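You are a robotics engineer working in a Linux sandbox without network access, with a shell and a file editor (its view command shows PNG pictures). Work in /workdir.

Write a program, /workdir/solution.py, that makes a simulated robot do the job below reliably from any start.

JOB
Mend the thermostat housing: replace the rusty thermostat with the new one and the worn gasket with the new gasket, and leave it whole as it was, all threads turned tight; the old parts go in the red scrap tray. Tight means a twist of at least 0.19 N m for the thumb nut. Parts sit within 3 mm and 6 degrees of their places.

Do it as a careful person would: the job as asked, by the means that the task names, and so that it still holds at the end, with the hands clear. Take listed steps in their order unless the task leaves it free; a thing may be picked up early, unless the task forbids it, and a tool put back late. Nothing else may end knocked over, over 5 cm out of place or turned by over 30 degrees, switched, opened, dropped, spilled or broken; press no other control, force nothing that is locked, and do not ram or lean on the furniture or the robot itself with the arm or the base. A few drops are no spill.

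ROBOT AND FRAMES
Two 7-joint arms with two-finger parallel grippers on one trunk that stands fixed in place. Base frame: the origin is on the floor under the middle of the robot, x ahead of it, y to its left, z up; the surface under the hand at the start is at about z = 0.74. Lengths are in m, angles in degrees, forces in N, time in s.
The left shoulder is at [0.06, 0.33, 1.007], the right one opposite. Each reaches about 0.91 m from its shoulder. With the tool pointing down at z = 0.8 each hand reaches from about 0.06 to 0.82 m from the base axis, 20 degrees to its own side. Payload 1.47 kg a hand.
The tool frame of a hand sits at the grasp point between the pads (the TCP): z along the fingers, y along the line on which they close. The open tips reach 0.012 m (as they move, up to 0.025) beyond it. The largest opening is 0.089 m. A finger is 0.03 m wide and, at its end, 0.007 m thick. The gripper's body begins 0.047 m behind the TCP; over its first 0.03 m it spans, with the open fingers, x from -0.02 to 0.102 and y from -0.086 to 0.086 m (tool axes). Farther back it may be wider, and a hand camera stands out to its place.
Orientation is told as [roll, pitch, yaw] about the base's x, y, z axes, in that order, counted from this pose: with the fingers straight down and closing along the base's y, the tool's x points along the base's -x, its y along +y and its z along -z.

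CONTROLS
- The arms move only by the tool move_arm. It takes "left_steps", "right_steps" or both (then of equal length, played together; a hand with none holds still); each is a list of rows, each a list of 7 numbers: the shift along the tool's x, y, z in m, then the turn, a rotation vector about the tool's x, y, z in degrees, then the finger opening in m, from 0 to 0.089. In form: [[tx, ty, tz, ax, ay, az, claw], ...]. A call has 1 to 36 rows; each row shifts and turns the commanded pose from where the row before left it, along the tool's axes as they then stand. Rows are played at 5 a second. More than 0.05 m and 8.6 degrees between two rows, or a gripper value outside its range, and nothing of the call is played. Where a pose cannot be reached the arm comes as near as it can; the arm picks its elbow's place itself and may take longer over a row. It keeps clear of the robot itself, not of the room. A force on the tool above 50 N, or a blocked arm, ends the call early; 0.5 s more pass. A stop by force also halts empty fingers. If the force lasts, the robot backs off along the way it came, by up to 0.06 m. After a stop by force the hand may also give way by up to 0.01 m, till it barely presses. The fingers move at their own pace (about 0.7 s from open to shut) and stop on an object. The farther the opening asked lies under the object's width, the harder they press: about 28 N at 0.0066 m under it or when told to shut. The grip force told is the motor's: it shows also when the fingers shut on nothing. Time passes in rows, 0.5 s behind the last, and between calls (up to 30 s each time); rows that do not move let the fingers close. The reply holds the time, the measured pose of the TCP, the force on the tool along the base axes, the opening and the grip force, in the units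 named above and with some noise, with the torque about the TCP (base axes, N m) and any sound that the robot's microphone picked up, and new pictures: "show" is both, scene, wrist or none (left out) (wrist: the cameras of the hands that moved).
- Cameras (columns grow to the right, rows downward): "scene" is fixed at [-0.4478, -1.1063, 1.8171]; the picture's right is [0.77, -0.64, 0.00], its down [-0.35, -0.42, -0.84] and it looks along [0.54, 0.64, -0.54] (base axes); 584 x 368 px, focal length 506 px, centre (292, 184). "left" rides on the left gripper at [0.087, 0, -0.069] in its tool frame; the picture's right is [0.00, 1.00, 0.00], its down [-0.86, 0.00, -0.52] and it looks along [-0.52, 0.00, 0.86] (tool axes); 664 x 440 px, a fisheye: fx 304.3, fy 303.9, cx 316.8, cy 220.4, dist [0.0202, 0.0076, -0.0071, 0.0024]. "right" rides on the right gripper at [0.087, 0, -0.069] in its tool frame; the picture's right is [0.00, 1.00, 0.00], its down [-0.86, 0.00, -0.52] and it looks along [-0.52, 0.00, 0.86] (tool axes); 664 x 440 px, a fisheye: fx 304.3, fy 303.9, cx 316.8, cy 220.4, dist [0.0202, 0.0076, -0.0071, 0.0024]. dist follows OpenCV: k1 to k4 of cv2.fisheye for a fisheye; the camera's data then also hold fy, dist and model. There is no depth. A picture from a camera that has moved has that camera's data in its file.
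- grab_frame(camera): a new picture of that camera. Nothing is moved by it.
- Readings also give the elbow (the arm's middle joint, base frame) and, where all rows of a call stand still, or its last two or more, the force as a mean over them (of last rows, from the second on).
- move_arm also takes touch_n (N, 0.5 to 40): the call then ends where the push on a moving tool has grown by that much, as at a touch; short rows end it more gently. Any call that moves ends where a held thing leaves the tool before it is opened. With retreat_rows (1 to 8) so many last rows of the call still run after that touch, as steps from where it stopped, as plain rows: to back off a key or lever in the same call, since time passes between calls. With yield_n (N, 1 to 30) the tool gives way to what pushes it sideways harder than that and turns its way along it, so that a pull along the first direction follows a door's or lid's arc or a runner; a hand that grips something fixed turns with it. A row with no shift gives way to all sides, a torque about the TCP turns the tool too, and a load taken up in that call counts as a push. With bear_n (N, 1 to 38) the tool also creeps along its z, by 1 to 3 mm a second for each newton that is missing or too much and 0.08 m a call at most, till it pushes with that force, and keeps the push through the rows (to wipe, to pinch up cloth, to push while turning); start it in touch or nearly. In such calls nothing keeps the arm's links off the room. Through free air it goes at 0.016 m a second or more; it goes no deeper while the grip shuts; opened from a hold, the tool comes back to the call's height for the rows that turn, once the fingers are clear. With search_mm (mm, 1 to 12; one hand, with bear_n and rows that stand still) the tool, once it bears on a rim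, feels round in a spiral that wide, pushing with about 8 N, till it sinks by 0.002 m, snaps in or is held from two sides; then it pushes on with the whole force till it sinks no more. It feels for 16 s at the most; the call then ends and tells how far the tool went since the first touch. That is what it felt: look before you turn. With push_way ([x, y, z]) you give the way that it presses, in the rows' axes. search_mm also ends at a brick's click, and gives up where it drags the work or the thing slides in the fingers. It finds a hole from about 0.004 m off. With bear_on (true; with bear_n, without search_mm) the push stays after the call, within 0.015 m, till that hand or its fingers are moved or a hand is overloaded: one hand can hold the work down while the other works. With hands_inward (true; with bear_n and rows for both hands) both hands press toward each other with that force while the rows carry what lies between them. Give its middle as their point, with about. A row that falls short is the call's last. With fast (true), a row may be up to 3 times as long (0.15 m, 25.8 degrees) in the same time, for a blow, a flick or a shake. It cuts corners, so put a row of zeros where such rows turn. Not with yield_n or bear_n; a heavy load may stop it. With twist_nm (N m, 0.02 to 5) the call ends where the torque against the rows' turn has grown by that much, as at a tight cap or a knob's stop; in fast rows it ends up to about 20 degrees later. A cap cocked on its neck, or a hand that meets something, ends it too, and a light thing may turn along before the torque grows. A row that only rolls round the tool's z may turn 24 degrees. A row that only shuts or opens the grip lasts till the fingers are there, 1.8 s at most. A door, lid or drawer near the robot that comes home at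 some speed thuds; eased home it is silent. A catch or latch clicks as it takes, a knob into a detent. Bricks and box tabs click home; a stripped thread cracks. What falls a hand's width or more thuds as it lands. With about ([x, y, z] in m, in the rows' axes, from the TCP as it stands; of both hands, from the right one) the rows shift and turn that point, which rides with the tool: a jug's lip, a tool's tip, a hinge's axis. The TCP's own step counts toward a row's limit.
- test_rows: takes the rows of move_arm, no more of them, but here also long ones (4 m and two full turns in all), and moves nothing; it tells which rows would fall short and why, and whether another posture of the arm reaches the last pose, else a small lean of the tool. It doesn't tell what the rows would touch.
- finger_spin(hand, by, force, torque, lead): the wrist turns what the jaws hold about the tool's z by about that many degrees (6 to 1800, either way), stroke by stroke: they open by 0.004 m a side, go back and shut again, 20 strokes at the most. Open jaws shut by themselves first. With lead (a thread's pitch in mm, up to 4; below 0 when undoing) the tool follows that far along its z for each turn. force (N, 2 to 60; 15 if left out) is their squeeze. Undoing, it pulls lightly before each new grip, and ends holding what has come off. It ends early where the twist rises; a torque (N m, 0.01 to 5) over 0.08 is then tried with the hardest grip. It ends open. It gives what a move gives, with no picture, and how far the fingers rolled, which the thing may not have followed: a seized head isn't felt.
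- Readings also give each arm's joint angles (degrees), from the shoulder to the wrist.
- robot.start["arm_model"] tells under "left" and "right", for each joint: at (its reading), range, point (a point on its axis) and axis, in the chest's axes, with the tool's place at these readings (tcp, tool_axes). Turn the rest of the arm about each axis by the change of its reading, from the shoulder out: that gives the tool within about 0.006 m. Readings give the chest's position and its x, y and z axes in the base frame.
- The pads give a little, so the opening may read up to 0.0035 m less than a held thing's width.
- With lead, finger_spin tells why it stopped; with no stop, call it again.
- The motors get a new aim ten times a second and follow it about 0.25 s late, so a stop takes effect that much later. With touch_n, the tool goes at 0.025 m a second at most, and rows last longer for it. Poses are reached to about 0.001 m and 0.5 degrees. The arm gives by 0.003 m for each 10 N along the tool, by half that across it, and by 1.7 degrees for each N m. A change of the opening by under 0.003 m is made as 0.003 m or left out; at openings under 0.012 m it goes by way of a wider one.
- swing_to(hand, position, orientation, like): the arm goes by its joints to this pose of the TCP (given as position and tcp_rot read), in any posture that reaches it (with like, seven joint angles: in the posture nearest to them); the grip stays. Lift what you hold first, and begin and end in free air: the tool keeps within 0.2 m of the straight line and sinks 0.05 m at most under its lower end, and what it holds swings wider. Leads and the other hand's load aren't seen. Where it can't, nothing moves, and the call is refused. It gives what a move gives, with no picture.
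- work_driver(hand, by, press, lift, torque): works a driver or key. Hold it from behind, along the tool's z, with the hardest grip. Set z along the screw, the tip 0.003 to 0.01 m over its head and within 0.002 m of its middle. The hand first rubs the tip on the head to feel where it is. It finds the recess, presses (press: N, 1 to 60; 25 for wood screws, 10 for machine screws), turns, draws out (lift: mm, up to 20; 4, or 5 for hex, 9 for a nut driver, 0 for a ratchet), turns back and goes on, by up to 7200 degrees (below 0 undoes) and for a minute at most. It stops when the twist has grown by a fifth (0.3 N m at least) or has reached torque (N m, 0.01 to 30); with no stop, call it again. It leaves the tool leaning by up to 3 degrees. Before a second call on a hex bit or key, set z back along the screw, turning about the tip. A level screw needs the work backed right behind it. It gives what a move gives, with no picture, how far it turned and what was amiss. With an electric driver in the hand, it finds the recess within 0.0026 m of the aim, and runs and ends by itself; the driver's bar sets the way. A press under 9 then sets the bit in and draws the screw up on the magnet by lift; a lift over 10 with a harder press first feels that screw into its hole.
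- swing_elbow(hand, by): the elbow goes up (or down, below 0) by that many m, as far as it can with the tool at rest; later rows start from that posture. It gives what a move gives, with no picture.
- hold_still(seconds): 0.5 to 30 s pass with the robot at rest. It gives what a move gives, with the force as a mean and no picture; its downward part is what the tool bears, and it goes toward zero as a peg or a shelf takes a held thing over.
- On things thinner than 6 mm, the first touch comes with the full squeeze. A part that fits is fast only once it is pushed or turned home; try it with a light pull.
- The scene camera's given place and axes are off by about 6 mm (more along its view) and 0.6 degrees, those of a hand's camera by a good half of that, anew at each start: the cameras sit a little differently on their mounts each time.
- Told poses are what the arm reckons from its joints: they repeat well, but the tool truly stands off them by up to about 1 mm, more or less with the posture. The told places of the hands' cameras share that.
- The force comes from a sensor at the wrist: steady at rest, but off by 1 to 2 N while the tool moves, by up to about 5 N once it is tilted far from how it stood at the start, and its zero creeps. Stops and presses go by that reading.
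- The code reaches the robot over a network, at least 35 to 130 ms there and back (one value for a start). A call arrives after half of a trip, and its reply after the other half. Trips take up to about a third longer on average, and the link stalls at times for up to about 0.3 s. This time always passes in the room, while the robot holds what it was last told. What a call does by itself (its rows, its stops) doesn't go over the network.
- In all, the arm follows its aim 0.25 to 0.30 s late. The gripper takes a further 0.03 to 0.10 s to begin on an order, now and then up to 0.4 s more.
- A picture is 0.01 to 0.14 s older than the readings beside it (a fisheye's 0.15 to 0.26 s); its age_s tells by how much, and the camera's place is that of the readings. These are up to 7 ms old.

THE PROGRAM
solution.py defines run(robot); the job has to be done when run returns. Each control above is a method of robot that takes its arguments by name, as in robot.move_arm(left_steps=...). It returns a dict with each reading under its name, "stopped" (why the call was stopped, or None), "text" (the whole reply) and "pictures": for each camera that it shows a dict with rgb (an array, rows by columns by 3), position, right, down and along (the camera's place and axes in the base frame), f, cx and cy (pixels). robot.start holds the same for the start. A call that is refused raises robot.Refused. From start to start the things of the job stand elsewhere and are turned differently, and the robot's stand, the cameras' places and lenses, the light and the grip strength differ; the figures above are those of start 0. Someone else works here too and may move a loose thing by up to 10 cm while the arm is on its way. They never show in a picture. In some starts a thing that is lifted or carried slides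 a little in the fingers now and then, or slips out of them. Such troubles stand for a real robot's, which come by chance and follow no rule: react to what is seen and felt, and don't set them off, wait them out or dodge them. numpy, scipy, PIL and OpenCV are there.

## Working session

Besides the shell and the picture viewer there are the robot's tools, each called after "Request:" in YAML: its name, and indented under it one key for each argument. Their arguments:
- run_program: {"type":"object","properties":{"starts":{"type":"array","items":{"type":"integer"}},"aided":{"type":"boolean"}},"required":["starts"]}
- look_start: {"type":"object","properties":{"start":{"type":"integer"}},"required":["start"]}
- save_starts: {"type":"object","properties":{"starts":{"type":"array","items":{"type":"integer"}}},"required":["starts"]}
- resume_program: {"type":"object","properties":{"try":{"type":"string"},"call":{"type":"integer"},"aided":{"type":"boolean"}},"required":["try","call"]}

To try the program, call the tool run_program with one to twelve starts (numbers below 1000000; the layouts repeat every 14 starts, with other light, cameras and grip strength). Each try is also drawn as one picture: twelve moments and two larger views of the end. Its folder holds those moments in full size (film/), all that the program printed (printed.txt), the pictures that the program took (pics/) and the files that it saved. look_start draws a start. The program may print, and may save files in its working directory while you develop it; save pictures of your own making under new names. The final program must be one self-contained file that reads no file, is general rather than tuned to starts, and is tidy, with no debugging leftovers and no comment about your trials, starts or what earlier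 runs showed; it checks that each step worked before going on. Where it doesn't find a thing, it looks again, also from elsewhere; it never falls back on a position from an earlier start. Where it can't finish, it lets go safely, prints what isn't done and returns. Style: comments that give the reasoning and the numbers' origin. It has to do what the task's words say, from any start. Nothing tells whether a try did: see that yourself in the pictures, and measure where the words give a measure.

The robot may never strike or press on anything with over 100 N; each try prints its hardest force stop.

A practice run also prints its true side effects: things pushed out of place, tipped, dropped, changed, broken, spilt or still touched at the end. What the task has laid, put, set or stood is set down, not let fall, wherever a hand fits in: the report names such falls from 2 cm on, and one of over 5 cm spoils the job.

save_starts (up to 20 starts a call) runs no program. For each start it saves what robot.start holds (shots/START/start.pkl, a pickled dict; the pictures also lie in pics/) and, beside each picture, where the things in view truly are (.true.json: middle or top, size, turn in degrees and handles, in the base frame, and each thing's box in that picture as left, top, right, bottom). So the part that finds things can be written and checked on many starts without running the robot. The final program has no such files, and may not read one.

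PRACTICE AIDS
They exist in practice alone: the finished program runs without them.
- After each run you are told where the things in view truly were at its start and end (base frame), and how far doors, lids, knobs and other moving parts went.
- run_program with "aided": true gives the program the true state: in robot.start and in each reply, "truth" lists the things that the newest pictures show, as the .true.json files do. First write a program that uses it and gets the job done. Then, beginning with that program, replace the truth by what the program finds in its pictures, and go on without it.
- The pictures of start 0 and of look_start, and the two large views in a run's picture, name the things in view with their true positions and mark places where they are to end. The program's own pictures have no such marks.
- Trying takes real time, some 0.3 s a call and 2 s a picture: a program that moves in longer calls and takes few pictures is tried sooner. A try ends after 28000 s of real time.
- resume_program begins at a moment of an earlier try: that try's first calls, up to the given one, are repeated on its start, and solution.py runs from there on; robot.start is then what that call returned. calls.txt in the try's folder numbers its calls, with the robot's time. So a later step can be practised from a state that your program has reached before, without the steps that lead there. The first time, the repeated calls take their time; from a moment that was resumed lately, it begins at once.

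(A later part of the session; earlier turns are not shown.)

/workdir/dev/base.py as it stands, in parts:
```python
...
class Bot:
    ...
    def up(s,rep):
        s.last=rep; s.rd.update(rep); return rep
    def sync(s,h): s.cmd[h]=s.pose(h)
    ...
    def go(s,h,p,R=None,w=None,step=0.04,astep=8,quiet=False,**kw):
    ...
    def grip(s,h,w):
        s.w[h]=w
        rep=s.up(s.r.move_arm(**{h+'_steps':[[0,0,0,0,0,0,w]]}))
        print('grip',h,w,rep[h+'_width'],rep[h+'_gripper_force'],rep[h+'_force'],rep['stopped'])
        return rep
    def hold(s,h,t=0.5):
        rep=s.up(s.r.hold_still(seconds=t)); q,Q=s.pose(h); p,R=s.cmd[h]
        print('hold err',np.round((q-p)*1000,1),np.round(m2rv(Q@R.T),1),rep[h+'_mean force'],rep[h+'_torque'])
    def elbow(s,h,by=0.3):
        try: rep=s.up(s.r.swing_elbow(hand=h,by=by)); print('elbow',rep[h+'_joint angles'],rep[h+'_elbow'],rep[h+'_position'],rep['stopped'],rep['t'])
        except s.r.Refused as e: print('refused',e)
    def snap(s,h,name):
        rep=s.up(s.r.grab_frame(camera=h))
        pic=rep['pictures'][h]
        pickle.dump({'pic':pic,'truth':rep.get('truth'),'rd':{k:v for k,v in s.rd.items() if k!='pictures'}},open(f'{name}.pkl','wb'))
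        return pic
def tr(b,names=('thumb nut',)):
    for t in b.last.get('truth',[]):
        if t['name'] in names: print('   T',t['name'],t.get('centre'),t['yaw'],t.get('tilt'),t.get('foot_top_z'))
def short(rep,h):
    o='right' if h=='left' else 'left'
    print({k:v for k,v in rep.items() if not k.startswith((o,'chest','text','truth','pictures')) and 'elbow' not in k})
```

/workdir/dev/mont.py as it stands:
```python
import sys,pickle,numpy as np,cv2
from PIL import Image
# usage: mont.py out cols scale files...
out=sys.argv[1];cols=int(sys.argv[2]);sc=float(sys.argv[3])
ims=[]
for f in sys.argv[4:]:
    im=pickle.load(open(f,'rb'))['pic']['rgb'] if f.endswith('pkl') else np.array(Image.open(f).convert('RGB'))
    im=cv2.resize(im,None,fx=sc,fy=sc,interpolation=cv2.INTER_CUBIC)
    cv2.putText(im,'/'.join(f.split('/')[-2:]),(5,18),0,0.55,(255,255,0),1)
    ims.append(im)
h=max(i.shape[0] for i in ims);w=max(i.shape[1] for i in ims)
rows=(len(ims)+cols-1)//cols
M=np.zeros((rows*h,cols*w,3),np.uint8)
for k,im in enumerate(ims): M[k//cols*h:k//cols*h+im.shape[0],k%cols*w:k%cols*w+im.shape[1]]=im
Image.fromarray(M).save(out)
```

```bash
cd /workdir/runs/007_start0; cut -c1-220 printed.txt | head -64; python3 ../../dev/mont.py /tmp/a.png 3 1 g0.pkl g2.pkl g3.pkl g4.pkl g6.pkl t0.pkl t2.pkl t3.pkl t6.pkl e0.pkl e1.pkl e2.pkl; python3 ../../dev/mont.py /tmp/b.png 3 1 n0.pkl n1.pkl n2.pkl n3.pkl n4.pkl n5.pkl n6.pkl n8.pkl n9.pkl
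```

```text
go left [0.591 0.12  0.88 ] [  0.   0. 180.] err [-0.1  0.4  0.2] [ 0.  -0.1  0.2] F [0.1, -0.5, 0.3] w 0.0336  J [37.6, 25.1, -18.7, 99.8, 9.3, 56.6, 15.6] wr [  0.509 201.578] 527.9
go left [0.591 0.12  0.83 ] [  0.   0. 180.] err [ 0.  -0.2  0. ] [ 0.  -0.1  0. ] F [-0.1, -0.2, 0.4] w 0.0336  J [38.3, 29.5, -19.2, 102.3, 12.1, 50.1, 13.7] wr [  0.5   201.578] 530.6
grip left 0.0 0.0178 27.7 [-0.1, -0.4, 0.3] None
   T new thermostat [0.439, -0.057, 0.763] 178.0 0 [0.74, 0.787]
   T rusty thermostat [0.645, 0.12, 0.798] -90.0 0 [0.774, 0.821]
   T worn gasket [0.645, 0.12, 0.81] -90.0 0 [0.804, 0.816]
hold err [-0.1 -0.2  0.1] [ 0.  -0.1  0. ] [-0.13, -0.34, 0.45] [0.08, 0.0, 0.01]
go left [0.591 0.12  0.86 ] [  0.   0. 180.] err [ 0.1 -0.2  0.8] [ 0.  -0.1  0. ] F [-0.2, -0.6, 0.0] w 0.0178  J [38.6, 26.8, -19.7, 100.9, 10.7, 54.1, 14.6] wr [  0.505 201.578] 535.5
   T new thermostat [0.439, -0.057, 0.763] 178.0 0 [0.74, 0.787]
   T rusty thermostat [0.645, 0.12, 0.798] -90.0 0 [0.774, 0.821]
   T worn gasket [0.645, 0.12, 0.841] -90.0 0 [0.834, 0.847]
hold err [ 0.  -0.2  0.5] [ 0.  -0.1  0. ] [-0.25, -0.58, 0.04] [0.06, -0.03, 0.01]
go left [0.591 0.12  0.9  ] [  0.   0. 180.] err [-0.3  0.1  0.2] [ 0.1 -0.1  0. ] F [-0.4, 0.0, -0.1] w 0.0178  J [38.7, 23.9, -20.1, 98.2, 9.2, 59.5, 15.6] wr [  0.514 201.578] 537.6
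   T new thermostat [0.439, -0.057, 0.763] 178.0 0 [0.74, 0.787]
   T rusty thermostat [0.645, 0.12, 0.798] -90.0 0 [0.774, 0.821]
   T worn gasket [0.645, 0.12, 0.88] -90.0 0 [0.874, 0.887]
go left [0.5113 0.4215 0.88  ] [   0.    0. -150.] err [-1.2 -0.7  0.3] [ 0.2 -0.1  0.2] F [-0.1, -0.9, 0.3] w 0.0178  J [22.9, 5.3, -34.6, 127.1, 3.7, 48.5, 16.0] wr [  0.403 198.541] 539.9
   T new thermostat [0.439, -0.057, 0.763] 178.0 0 [0.74, 0.787]
   T rusty thermostat [0.645, 0.12, 0.798] -90.0 0 [0.774, 0.821]
   T worn gasket [0.557, 0.448, 0.86] -60.0 0 [0.854, 0.867]
go left [0.5113 0.4215 0.785 ] [   0.    0. -150.] err [-0.9 -0.1  0.8] [ 0.3 -0.2  0.2] F [0.0, -0.5, 0.1] w 0.0178  J [22.2, 18.7, -33.1, 130.4, 17.4, 34.8, 6.3] wr [  0.385 198.541] 541.1
go left [0.5113 0.4215 0.76  ] [   0.    0. -150.] err [-0.6  0.3 10.3] [ 0.3 -0.1  0.2] F [-0.3, -0.6, 0.6] w 0.0178 stopped in row 10 (left hand): the force on the tool changed by as muc J [20.8, 21.1, -31.4, 130.4, 19
   T new thermostat [0.439, -0.057, 0.763] 178.0 0 [0.74, 0.787]
   T worn gasket [0.557, 0.449, 0.75] -60.0 0 [0.744, 0.757]
grip left 0.03 0.0304 0.1 [-0.2, -0.5, 0.4] None
go left [0.5113 0.4215 0.88  ] [  -0.2    0.2 -149.8] err [ 0.1 -0.2 -0.7] [-0.  -0.1 -0. ] F [-0.1, -0.7, 0.1] w 0.0304  J [25.8, 5.7, -37.7, 126.9, 4.4, 48.4, 15.5] wr [  0.402 198.812] 545.9
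   T new thermostat [0.439, -0.057, 0.763] 178.0 0 [0.74, 0.787]
   T rusty thermostat [0.645, 0.12, 0.798] -90.0 0 [0.774, 0.821]
   T worn gasket [0.557, 0.449, 0.75] -60.0 0 [0.744, 0.756]
go left [0.645 0.12  0.88 ] [ 0.  0. 90.] err [-0.7 -0.1  0.3] [-0.2  0.  -0.2] F [-0.5, -0.4, 0.5] w 0.0273  J [26.7, 34.1, -9.2, 84.5, 6.1, 61.8, -74.0] wr [  0.559 109.747] 549.8
go left [0.645 0.12  0.834] [ 0.  0. 90.] err [-0.5 -0.1  1.2] [-0.3  0.  -0.1] F [-0.4, -0.6, 0.4] w 0.0273  J [26.2, 37.2, -8.4, 87.3, 6.5, 55.9, -74.2] wr [  0.551 109.747] 552.3
grip left 0.0 0.0119 27.8 [-0.5, -0.5, 0.7] None
   T new thermostat [0.439, -0.057, 0.763] 178.0 0 [0.74, 0.787]
   T rusty thermostat [0.645, 0.12, 0.798] -90.0 0 [0.774, 0.821]
   T worn gasket [0.557, 0.449, 0.75] -60.0 0 [0.744, 0.756]
hold err [-0.5 -0.1  1.3] [-0.3  0.  -0.1] [-0.46, -0.52, 0.51] [0.08, -0.06, 0.02]
go left [0.645 0.12  0.875] [ 0.  0. 90.] err [-0.2 -0.4  0.4] [-0.3 -0.1 -0.1] F [-0.3, -0.6, -0.6] w 0.0119  J [26.1, 34.4, -8.4, 84.9, 5.7, 61.0, -73.7] wr [  0.557 109.747] 557.8
   T new thermostat [0.439, -0.057, 0.763] 178.0 0 [0.74, 0.787]
   T rusty thermostat [0.645, 0.12, 0.838] -90.0 0 [0.814, 0.861]
   T worn gasket [0.557, 0.449, 0.75] -60.0 0 [0.744, 0.756]
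hold err [-0.3 -0.4  0.1] [-0.3  0.  -0.1] [-0.25, -0.51, -0.51] [0.1, -0.02, 0.01]
go left [0.645 0.12  0.91 ] [ 0.  0. 90.] err [-0.1 -0.3 -0.7] [-0.3  0.  -0.1] F [0.0, -0.5, -0.3] w 0.0119  J [25.9, 32.6, -8.3, 82.0, 5.2, 65.7, -73.3] wr [  0.566 109.747] 560.5
go left [0.628  0.3734 0.91  ] [ 0.  0. 90.] err [ 0.4 -1.4 -0.2] [-0.3 -0.1 -0.1] F [0.0, -0.6, -0.5] w 0.0119  J [8.6, 22.6, -15.1, 97.8, 6.9, 60.5, -98.9] wr [ 0.516 85.633] 563.3
go left [0.628  0.3734 0.815 ] [ 0.  0. 90.] err [ 0.6 -0.4 -1.1] [-0.3  0.  -0.1] F [-0.1, -0.4, -0.4] w 0.0119  J [8.7, 30.4, -14.9, 103.1, 10.5, 47.9, -101.4] wr [ 0.497 85.633] 565.3
go left [0.628  0.3734 0.79  ] [ 0.  0. 90.] err [ 0.7 -0.8 15.3] [-0.3 -0.1 -0.1] F [0.0, -0.5, 0.4] w 0.0119 stopped in row 7 (left hand): the force on the tool changed by as much J [8.5, 31.2, -14.5, 103.3, 10.7, 46.7
   T new thermostat [0.439, -0.057, 0.763] 178.0 0 [0.74, 0.787]
   T rusty thermostat [0.629, 0.373, 0.767] -90.0 0 [0.744, 0.791]
   T worn gasket [0.557, 0.449, 0.75] -60.0 0 [0.744, 0.756]
grip left 0.028 0.028 0.1 [-0.3, -0.6, 0.6] None
go left [0.628  0.3734 0.9   ] [-0.1  0.3 89.9] err [-0.6  0.4 -0.6] [ 0.1 -0.  -0. ] F [-0.1, -0.4, 0.1] w 0.028  J [8.7, 23.0, -15.4, 98.9, 7.3, 58.9, -99.3] wr [ 0.513 85.475] 569.5
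   T new thermostat [0.439, -0.057, 0.763] 178.0 0 [0.74, 0.787]
   T rusty thermostat [0.629, 0.373, 0.767] -90.0 0 [0.744, 0.791]
   T worn gasket [0.557, 0.449, 0.75] -60.0 0 [0.744, 0.756]
go left [0.645 0.12  0.87 ] [ 0.  0. 90.] err [ 0.6  0.2 -0.4] [-0.   0.2  0.1] F [0.0, 0.1, 0.6] w 0.0889  J [26.5, 35.2, -9.0, 84.5, 6.0, 61.0, -73.7] wr [  0.556 109.747] 571.5
go left [0.69 0.12 0.87] [0. 0. 0.] err [ 0.3 -0.3 -0.2] [ 0.1  0.2 -0. ] F [-0.2, -0.4, 0.6] w 0.0889  J [14.4, 44.9, 6.5, 68.0, -4.9, 67.6, -159.1] wr [ 0.598 18.435] 574.7
go left [0.62 0.12 0.85] [0. 0. 0.] err [-0.4  0.4  0. ] [0.1 0.1 0.1] F [-0.4, -0.5, 0.4] w 0.0889  J [14.1, 31.6, 7.8, 93.6, -5.0, 55.3, -156.2] wr [ 0.53  20.556] 575.8
go left [0.45 0.05 0.95] [ 0.  0. 90.] err [-0.4 -0.3 -0.3] [-0.2  0.1 -0.1] F [0.0, -0.8, 0.6] w 0.0336  J [30.7, 2.9, 5.0, 116.4, -0.1, 60.6, -54.4] wr [  0.446 125.676] 579.0
112.01124787330627
go left [ 0.439 -0.057  0.85 ] [  0.   0. 178.] err [-0.1 -0.1 -0.8] [0.3 0.3 0.2] F [-0.2, -0.5, 0.6] w 0.0276  J [46.9, 21.6, -1.4, 109.0, 0.7, 49.8, 43.3] wr [  0.474 223.598] 581.8
go left [ 0.439 -0.057  0.8  ] [  0.   0. 178.] err [-0.5 -0.2 -0.4] [ 0.2  0.2 -0. ] F [-0.1, -0.6, 0.3] w 0.0276  J [46.6, 26.4, -1.0, 110.9, 0.7, 43.0, 43.2] wr [  0.467 223.598] 584.5
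grip left 0.0 0.0119 27.7 [-0.1, -0.4, 0.4] None
   T new thermostat [0.439, -0.057, 0.764] 178.0 0 [0.74, 0.787]
   T worn gasket [0.557, 0.449, 0.75] -60.0 0 [0.744, 0.756]
hold err [-0.7 -0.2 -0.4] [ 0.3  0.2 -0. ] [-0.22, -0.35, 0.51] [0.12, -0.03, 0.01]
```

View /tmp/a.png

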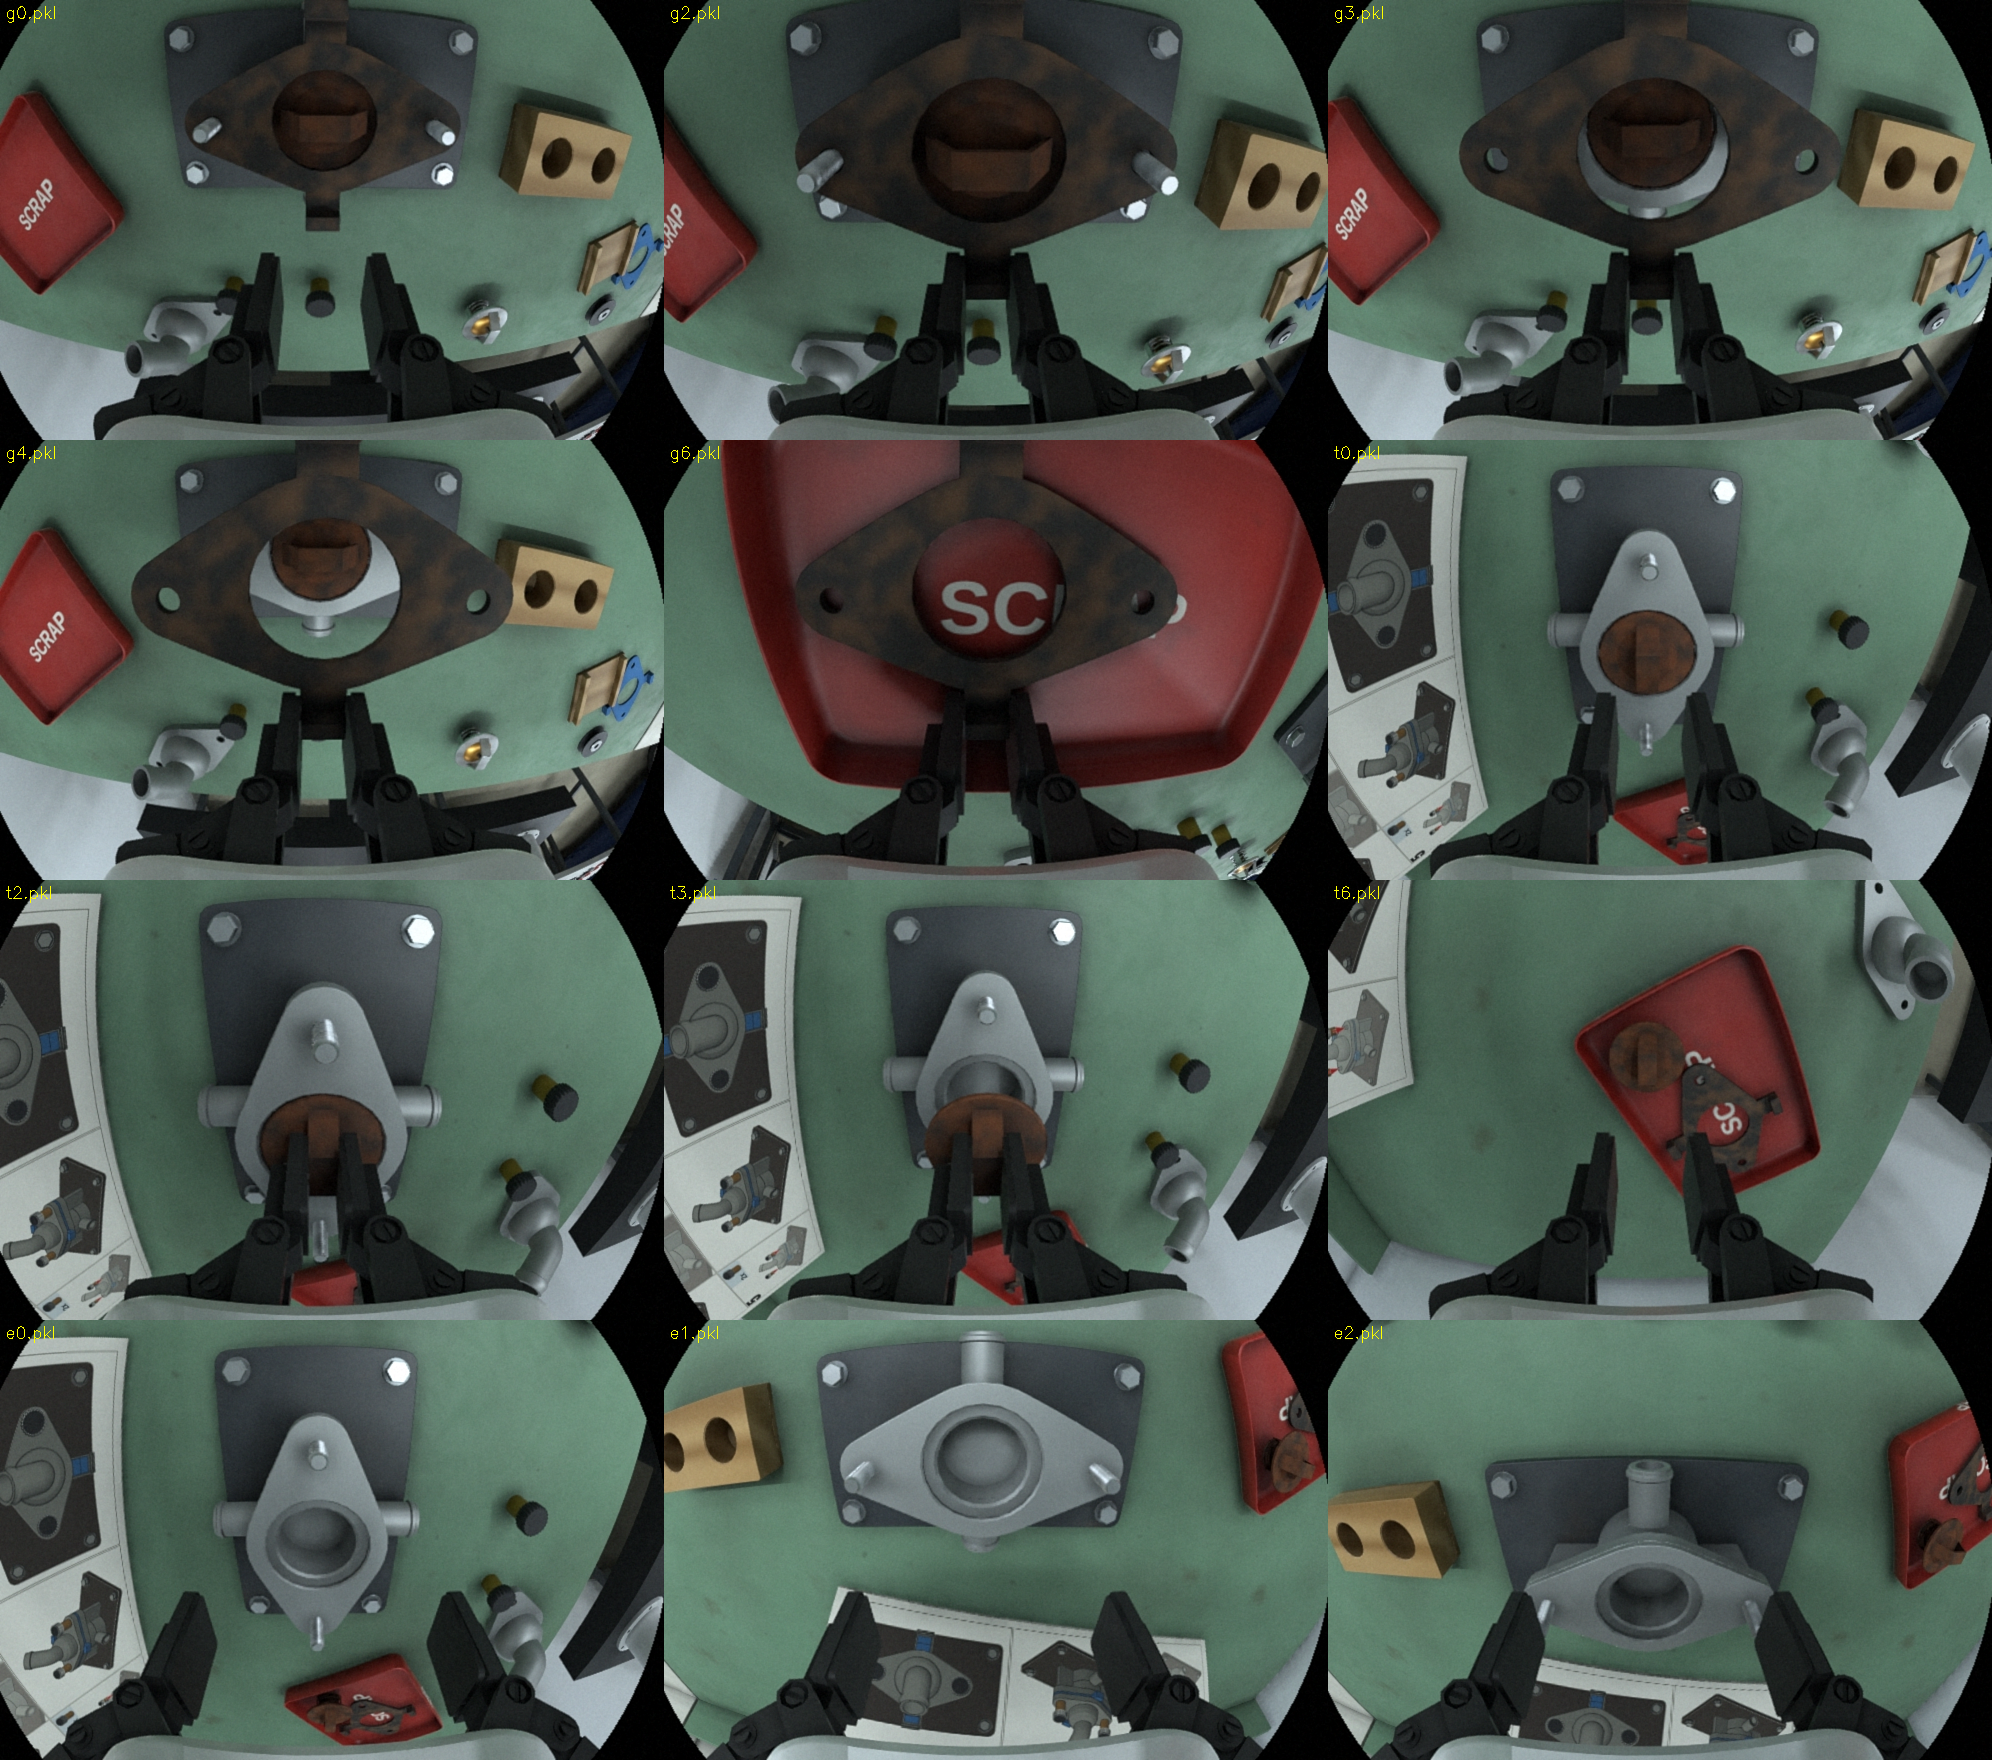

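View /tmp/b.png

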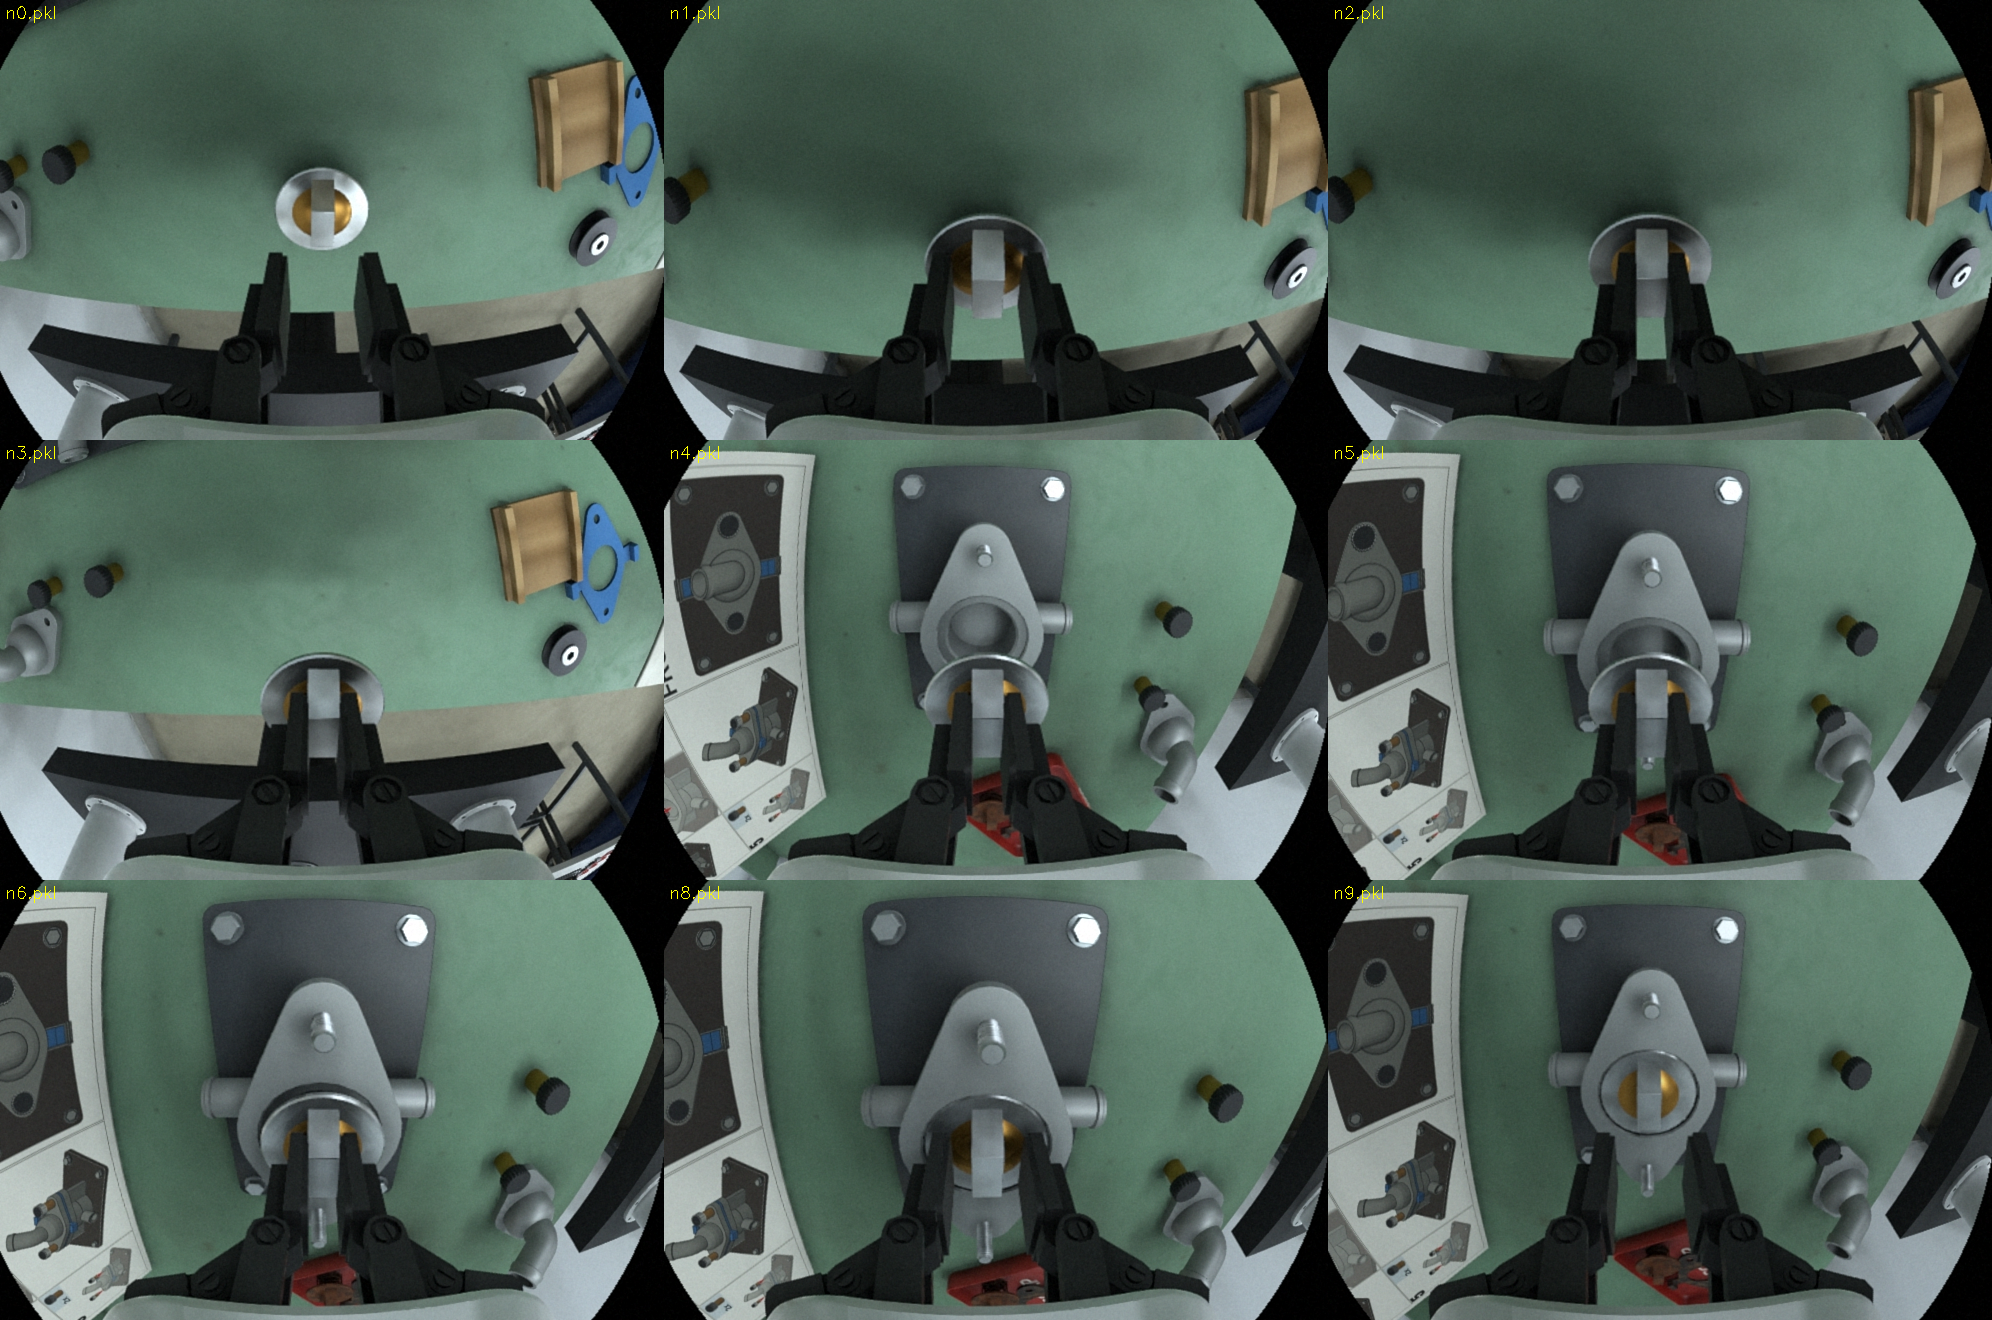

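```bash
cd /workdir; tail -2 runs/007_start0/calls.txt; cat dev/base.py > solution.py; cat >> solution.py <<'EOF'
ALL=('new gasket','water outlet')
def run(robot):
    b=Bot(robot); t0=time.time()
    b.go('left',[0.35,0.33,1.0],[0,0,90])
    h='right'; b.elbow(h)
    b.go(h,[0.5135,-0.391,0.83],[0,0,-60],w=0.034); b.snap(h,'g0')
    b.go(h,[0.5135,-0.391,0.7665],touch_n=3); b.snap(h,'g1')
    b.grip(h,0.0); tr(b,ALL); b.snap(h,'g2')
    b.go(h,[0.5135,-0.391,0.88],step=0.02); b.snap(h,'g3'); tr(b,ALL)
    b.go(h,[0.592,0.12,0.88],[0,0,180]); b.snap(h,'g4'); tr(b,ALL)
    b.go(h,[0.592,0.12,0.858],step=0.01); b.snap(h,'g5'); tr(b,ALL)
    b.go(h,[0.592,0.12,0.825],touch_n=2,step=0.001); b.snap(h,'g6'); tr(b,ALL)
    b.grip(h,0.03); b.go(h,b.cmd[h][0]+[0,0,0.05]); b.snap(h,'g7'); tr(b,ALL)
    b.go(h,[0.35,-0.33,1.0],[0,0,-90])
    h='left'; b.elbow(h)
    b.go(h,[0.42,0.27,0.88],[0,0,30],w=0.055); b.snap(h,'o0')
    b.go(h,[0.4205,0.2705,0.805],touch_n=3); b.grip(h,0.02); b.snap(h,'o1'); tr(b,ALL)
    b.go(h,[0.4205,0.2705,0.92]); b.go(h,[0.648,0.12,0.92],[0,0,0]); b.snap(h,'o2'); tr(b,ALL)
    b.go(h,[0.648,0.12,0.897],step=0.01); b.snap(h,'o3'); tr(b,ALL)
    b.go(h,[0.648,0.12,0.868],touch_n=4,step=0.001); b.snap(h,'o4'); tr(b,ALL)
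    b.grip(h,0.055); b.go(h,[0.648,0.12,0.95]); b.snap(h,'o5'); tr(b,ALL)
    b.go(h,[0.48,0.1995,0.95],[0,0,270],w=0.04); b.go(h,[0.48,0.1995,0.84]); b.snap(h,'n0')
    b.go(h,[0.48,0.1995,0.786],touch_n=3); b.grip(h,0.0); b.snap(h,'n1'); tr(b)
    b.go(h,[0.48,0.1995,0.92]); b.go(h,[0.645,0.174,0.92],[0,0,330]); b.snap(h,'n2'); tr(b)
    b.go(h,[0.645,0.174,0.88],step=0.01); b.snap(h,'n3'); tr(b)
    b.go(h,[0.645,0.174,0.88])
    print(time.time()-t0)
    b.go(h,[0.645,0.174,0.86],touch_n=3,step=0.001); b.snap(h,'n4'); tr(b)
    def stroke(a,w,**kw):
        n=int(np.ceil(abs(a)/24))
        rep=b.up(robot.move_arm(**{h+'_steps':[[0,0,0,0,0,a/n,w]]*n},**kw)); short(rep,h); tr(b)
    p,R=b.cmd[h]; b.go(h,p-[0,0,0.0015]); b.hold(h)
    for i in range(3): stroke(48,0.0,twist_nm=0.2)
    b.sync(h); p,R=b.cmd[h]; b.go(h,p+[0,0,0.003]); b.hold(h); tr(b)
    print(time.time()-t0)
EOF
```

```text
176 601.9 s grab_frame
177 602.9 s move_arm
```

Request:
resume_program:
  try: "runs/007_start0"
  call: 177
  aided: true

```text
start 0: the program ran to its end; ended at 681 s after 57 calls; force stops 0; side effects: stat nut0 is still touched; picture: runs/008_start0/film.png
truly, at the start (base frame, m): new thermostat middle [0.439, -0.057, 0.763], turned 178.0 degrees; new gasket middle [0.487, -0.345, 0.746], turned -150.0 degrees; water outlet middle [0.65, 0.12, 0.855], turned -90.0 degrees; thumb nut middle [0.645, 0.174, 0.834], turned -90.0 degrees; thumb nut middle [0.645, 0.066, 0.834], turned -90.0 degrees; worn gasket middle [0.645, 0.12, 0.81], turned -90.0 degrees; red scrap tray top [0.567, 0.419, 0.744], turned -60.0 degrees; red scrap tray middle [0.567, 0.419, 0.752], turned -60.0 degrees; ribbed board middle [0.499, -0.25, 0.748], turned -69.0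 degrees; drilled block middle [0.625, -0.09, 0.756], turned -90.0 degrees
truly, at the end (base frame, m): new gasket middle [0.646, 0.12, 0.81], turned 90.0 degrees; water outlet middle [0.65, 0.12, 0.855], turned -91.0 degrees; thumb nut middle [0.645, 0.174, 0.841], turned -17.0 degrees; thumb nut middle [0.48, 0.119, 0.756], turned -165.0 degrees; rusty thermostat middle [0.629, 0.373, 0.767], turned -90.0 degrees; worn gasket middle [0.557, 0.449, 0.75], turned -60.0 degrees; red scrap tray top [0.567, 0.419, 0.744], turned -60.0 degrees; belt pulley middle [0.393, -0.318, 0.749], turned -71.0 degrees; thermostat leaflet middle [0.91, 0.178, 0.873], turned -103.0 degrees; red scrap tray middle [0.567, 0.419, 0.752], turned -60.0 degrees; drilled block middle [0.625, -0.09, 0.756], turned -90.0 degrees; ribbed board middle [0.499, -0.25, 0.748], turned -69.0 degrees
left [0.645 0.174 0.86 ] [  0.   0. -30.] err [-0.6  0.4 11.5] [ 0.2 -0.  -0.1] F [-0.6, -0.2, 0.5] w 0.0259 stopped in row 10 (left hand): the force on the tool changed by as muc J [39.5, 35.0, -31.4, 89.7, 19.8, 60.9, 152.9] wr [  0.539 344.931] 674.3
   T thumb nut [0.645, 0.174, 0.841] 127.0 0 [0.825, 0.857]
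   T thumb nut [0.48, 0.119, 0.756] -165.0 0 [0.74, 0.772]
go left [0.6444 0.1744 0.87  ] [  0.2   0.1 -30.1] err [ 0.1 -0.1  1.5] [-0.   0.   0.1] F [-3.6, 0.7, 3.0] w 0.0259  J [39.4, 35.1, -31.4, 89.6, 19.8, 61.0, 153.0] wr [  0.54  344.859] 675.1
hold err [ 0.1 -0.1  1.5] [-0.   0.   0.1] [-3.54, 0.68, 2.8] [0.06, 0.03, 0.0]
{'stopped': None, 't': 677.2, 'left_position': [0.6448, 0.1745, 0.8713], 'left_tcp_rot': [0.1, 0.3, -78.0], 'left_force': [-4.3, 1.1, 2.7], 'left_torque': [0.08, -0.12, 0.04], 'left_width': 0.0259, 'left_gripper_force': 28.4, 'left_joint angles': [32.8, 33.2, -22.6, 89.9, 13.7, 59.8, 108.6], "left joints allow a turn about the tool's z of": [320.0, -80.0]}
   T thumb nut [0.645, 0.174, 0.841] 79.0 0 [0.825, 0.857]
   T thumb nut [0.48, 0.119, 0.756] -165.0 0 [0.74, 0.772]
{'stopped': None, 't': 678.2, 'left_position': [0.645, 0.1743, 0.8713], 'left_tcp_rot': [0.1, 0.3, -125.7], 'left_force': [-3.6, 0.8, 2.0], 'left_torque': [0.1, -0.07, 0.03], 'left_width': 0.0259, 'left_gripper_force': 27.7, 'left_joint angles': [26.0, 31.8, -13.8, 90.3, 8.2, 58.7, 64.2], "left joints allow a turn about the tool's z of": [270.0, -130.0]}
   T thumb nut [0.645, 0.174, 0.841] 31.0 0 [0.825, 0.857]
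   T thumb nut [0.48, 0.119, 0.756] -165.0 0 [0.74, 0.772]
{'stopped': None, 't': 679.2, 'left_position': [0.6451, 0.174, 0.871], 'left_tcp_rot': [-0.1, 0.3, -174.1], 'left_force': [-0.9, 0.0, 2.4], 'left_torque': [0.07, -0.02, 0.0], 'left_width': 0.0259, 'left_gripper_force': 27.1, 'left_joint angles': [19.0, 31.1, -5.0, 90.5, 2.8, 58.2, 19.1], "left joints allow a turn about the tool's z of": [220.0, -180.0]}
   T thumb nut [0.645, 0.174, 0.841] -17.0 0 [0.825, 0.857]
   T thumb nut [0.48, 0.119, 0.756] -165.0 0 [0.74, 0.772]
go left [0.6451 0.174  0.874 ] [-1.000e-01  3.000e-01 -1.741e+02] err [ 0.   0.  -2.9] [-0.1 -0.   0.1] F [1.5, -1.0, -3.3] w 0.0259  J [19.0, 31.1, -5.0, 90.6, 2.9, 58.1, 19.2] wr [  0.541 200.874] 679.9
hold err [ 0.   0.  -2.9] [ 0.  -0.   0.1] [0.87, -0.81, -4.07] [0.06, -0.06, -0.02]
   T thumb nut [0.645, 0.174, 0.841] -17.0 0 [0.825, 0.857]
   T thumb nut [0.48, 0.119, 0.756] -165.0 0 [0.74, 0.772]
144.23446106910706
```

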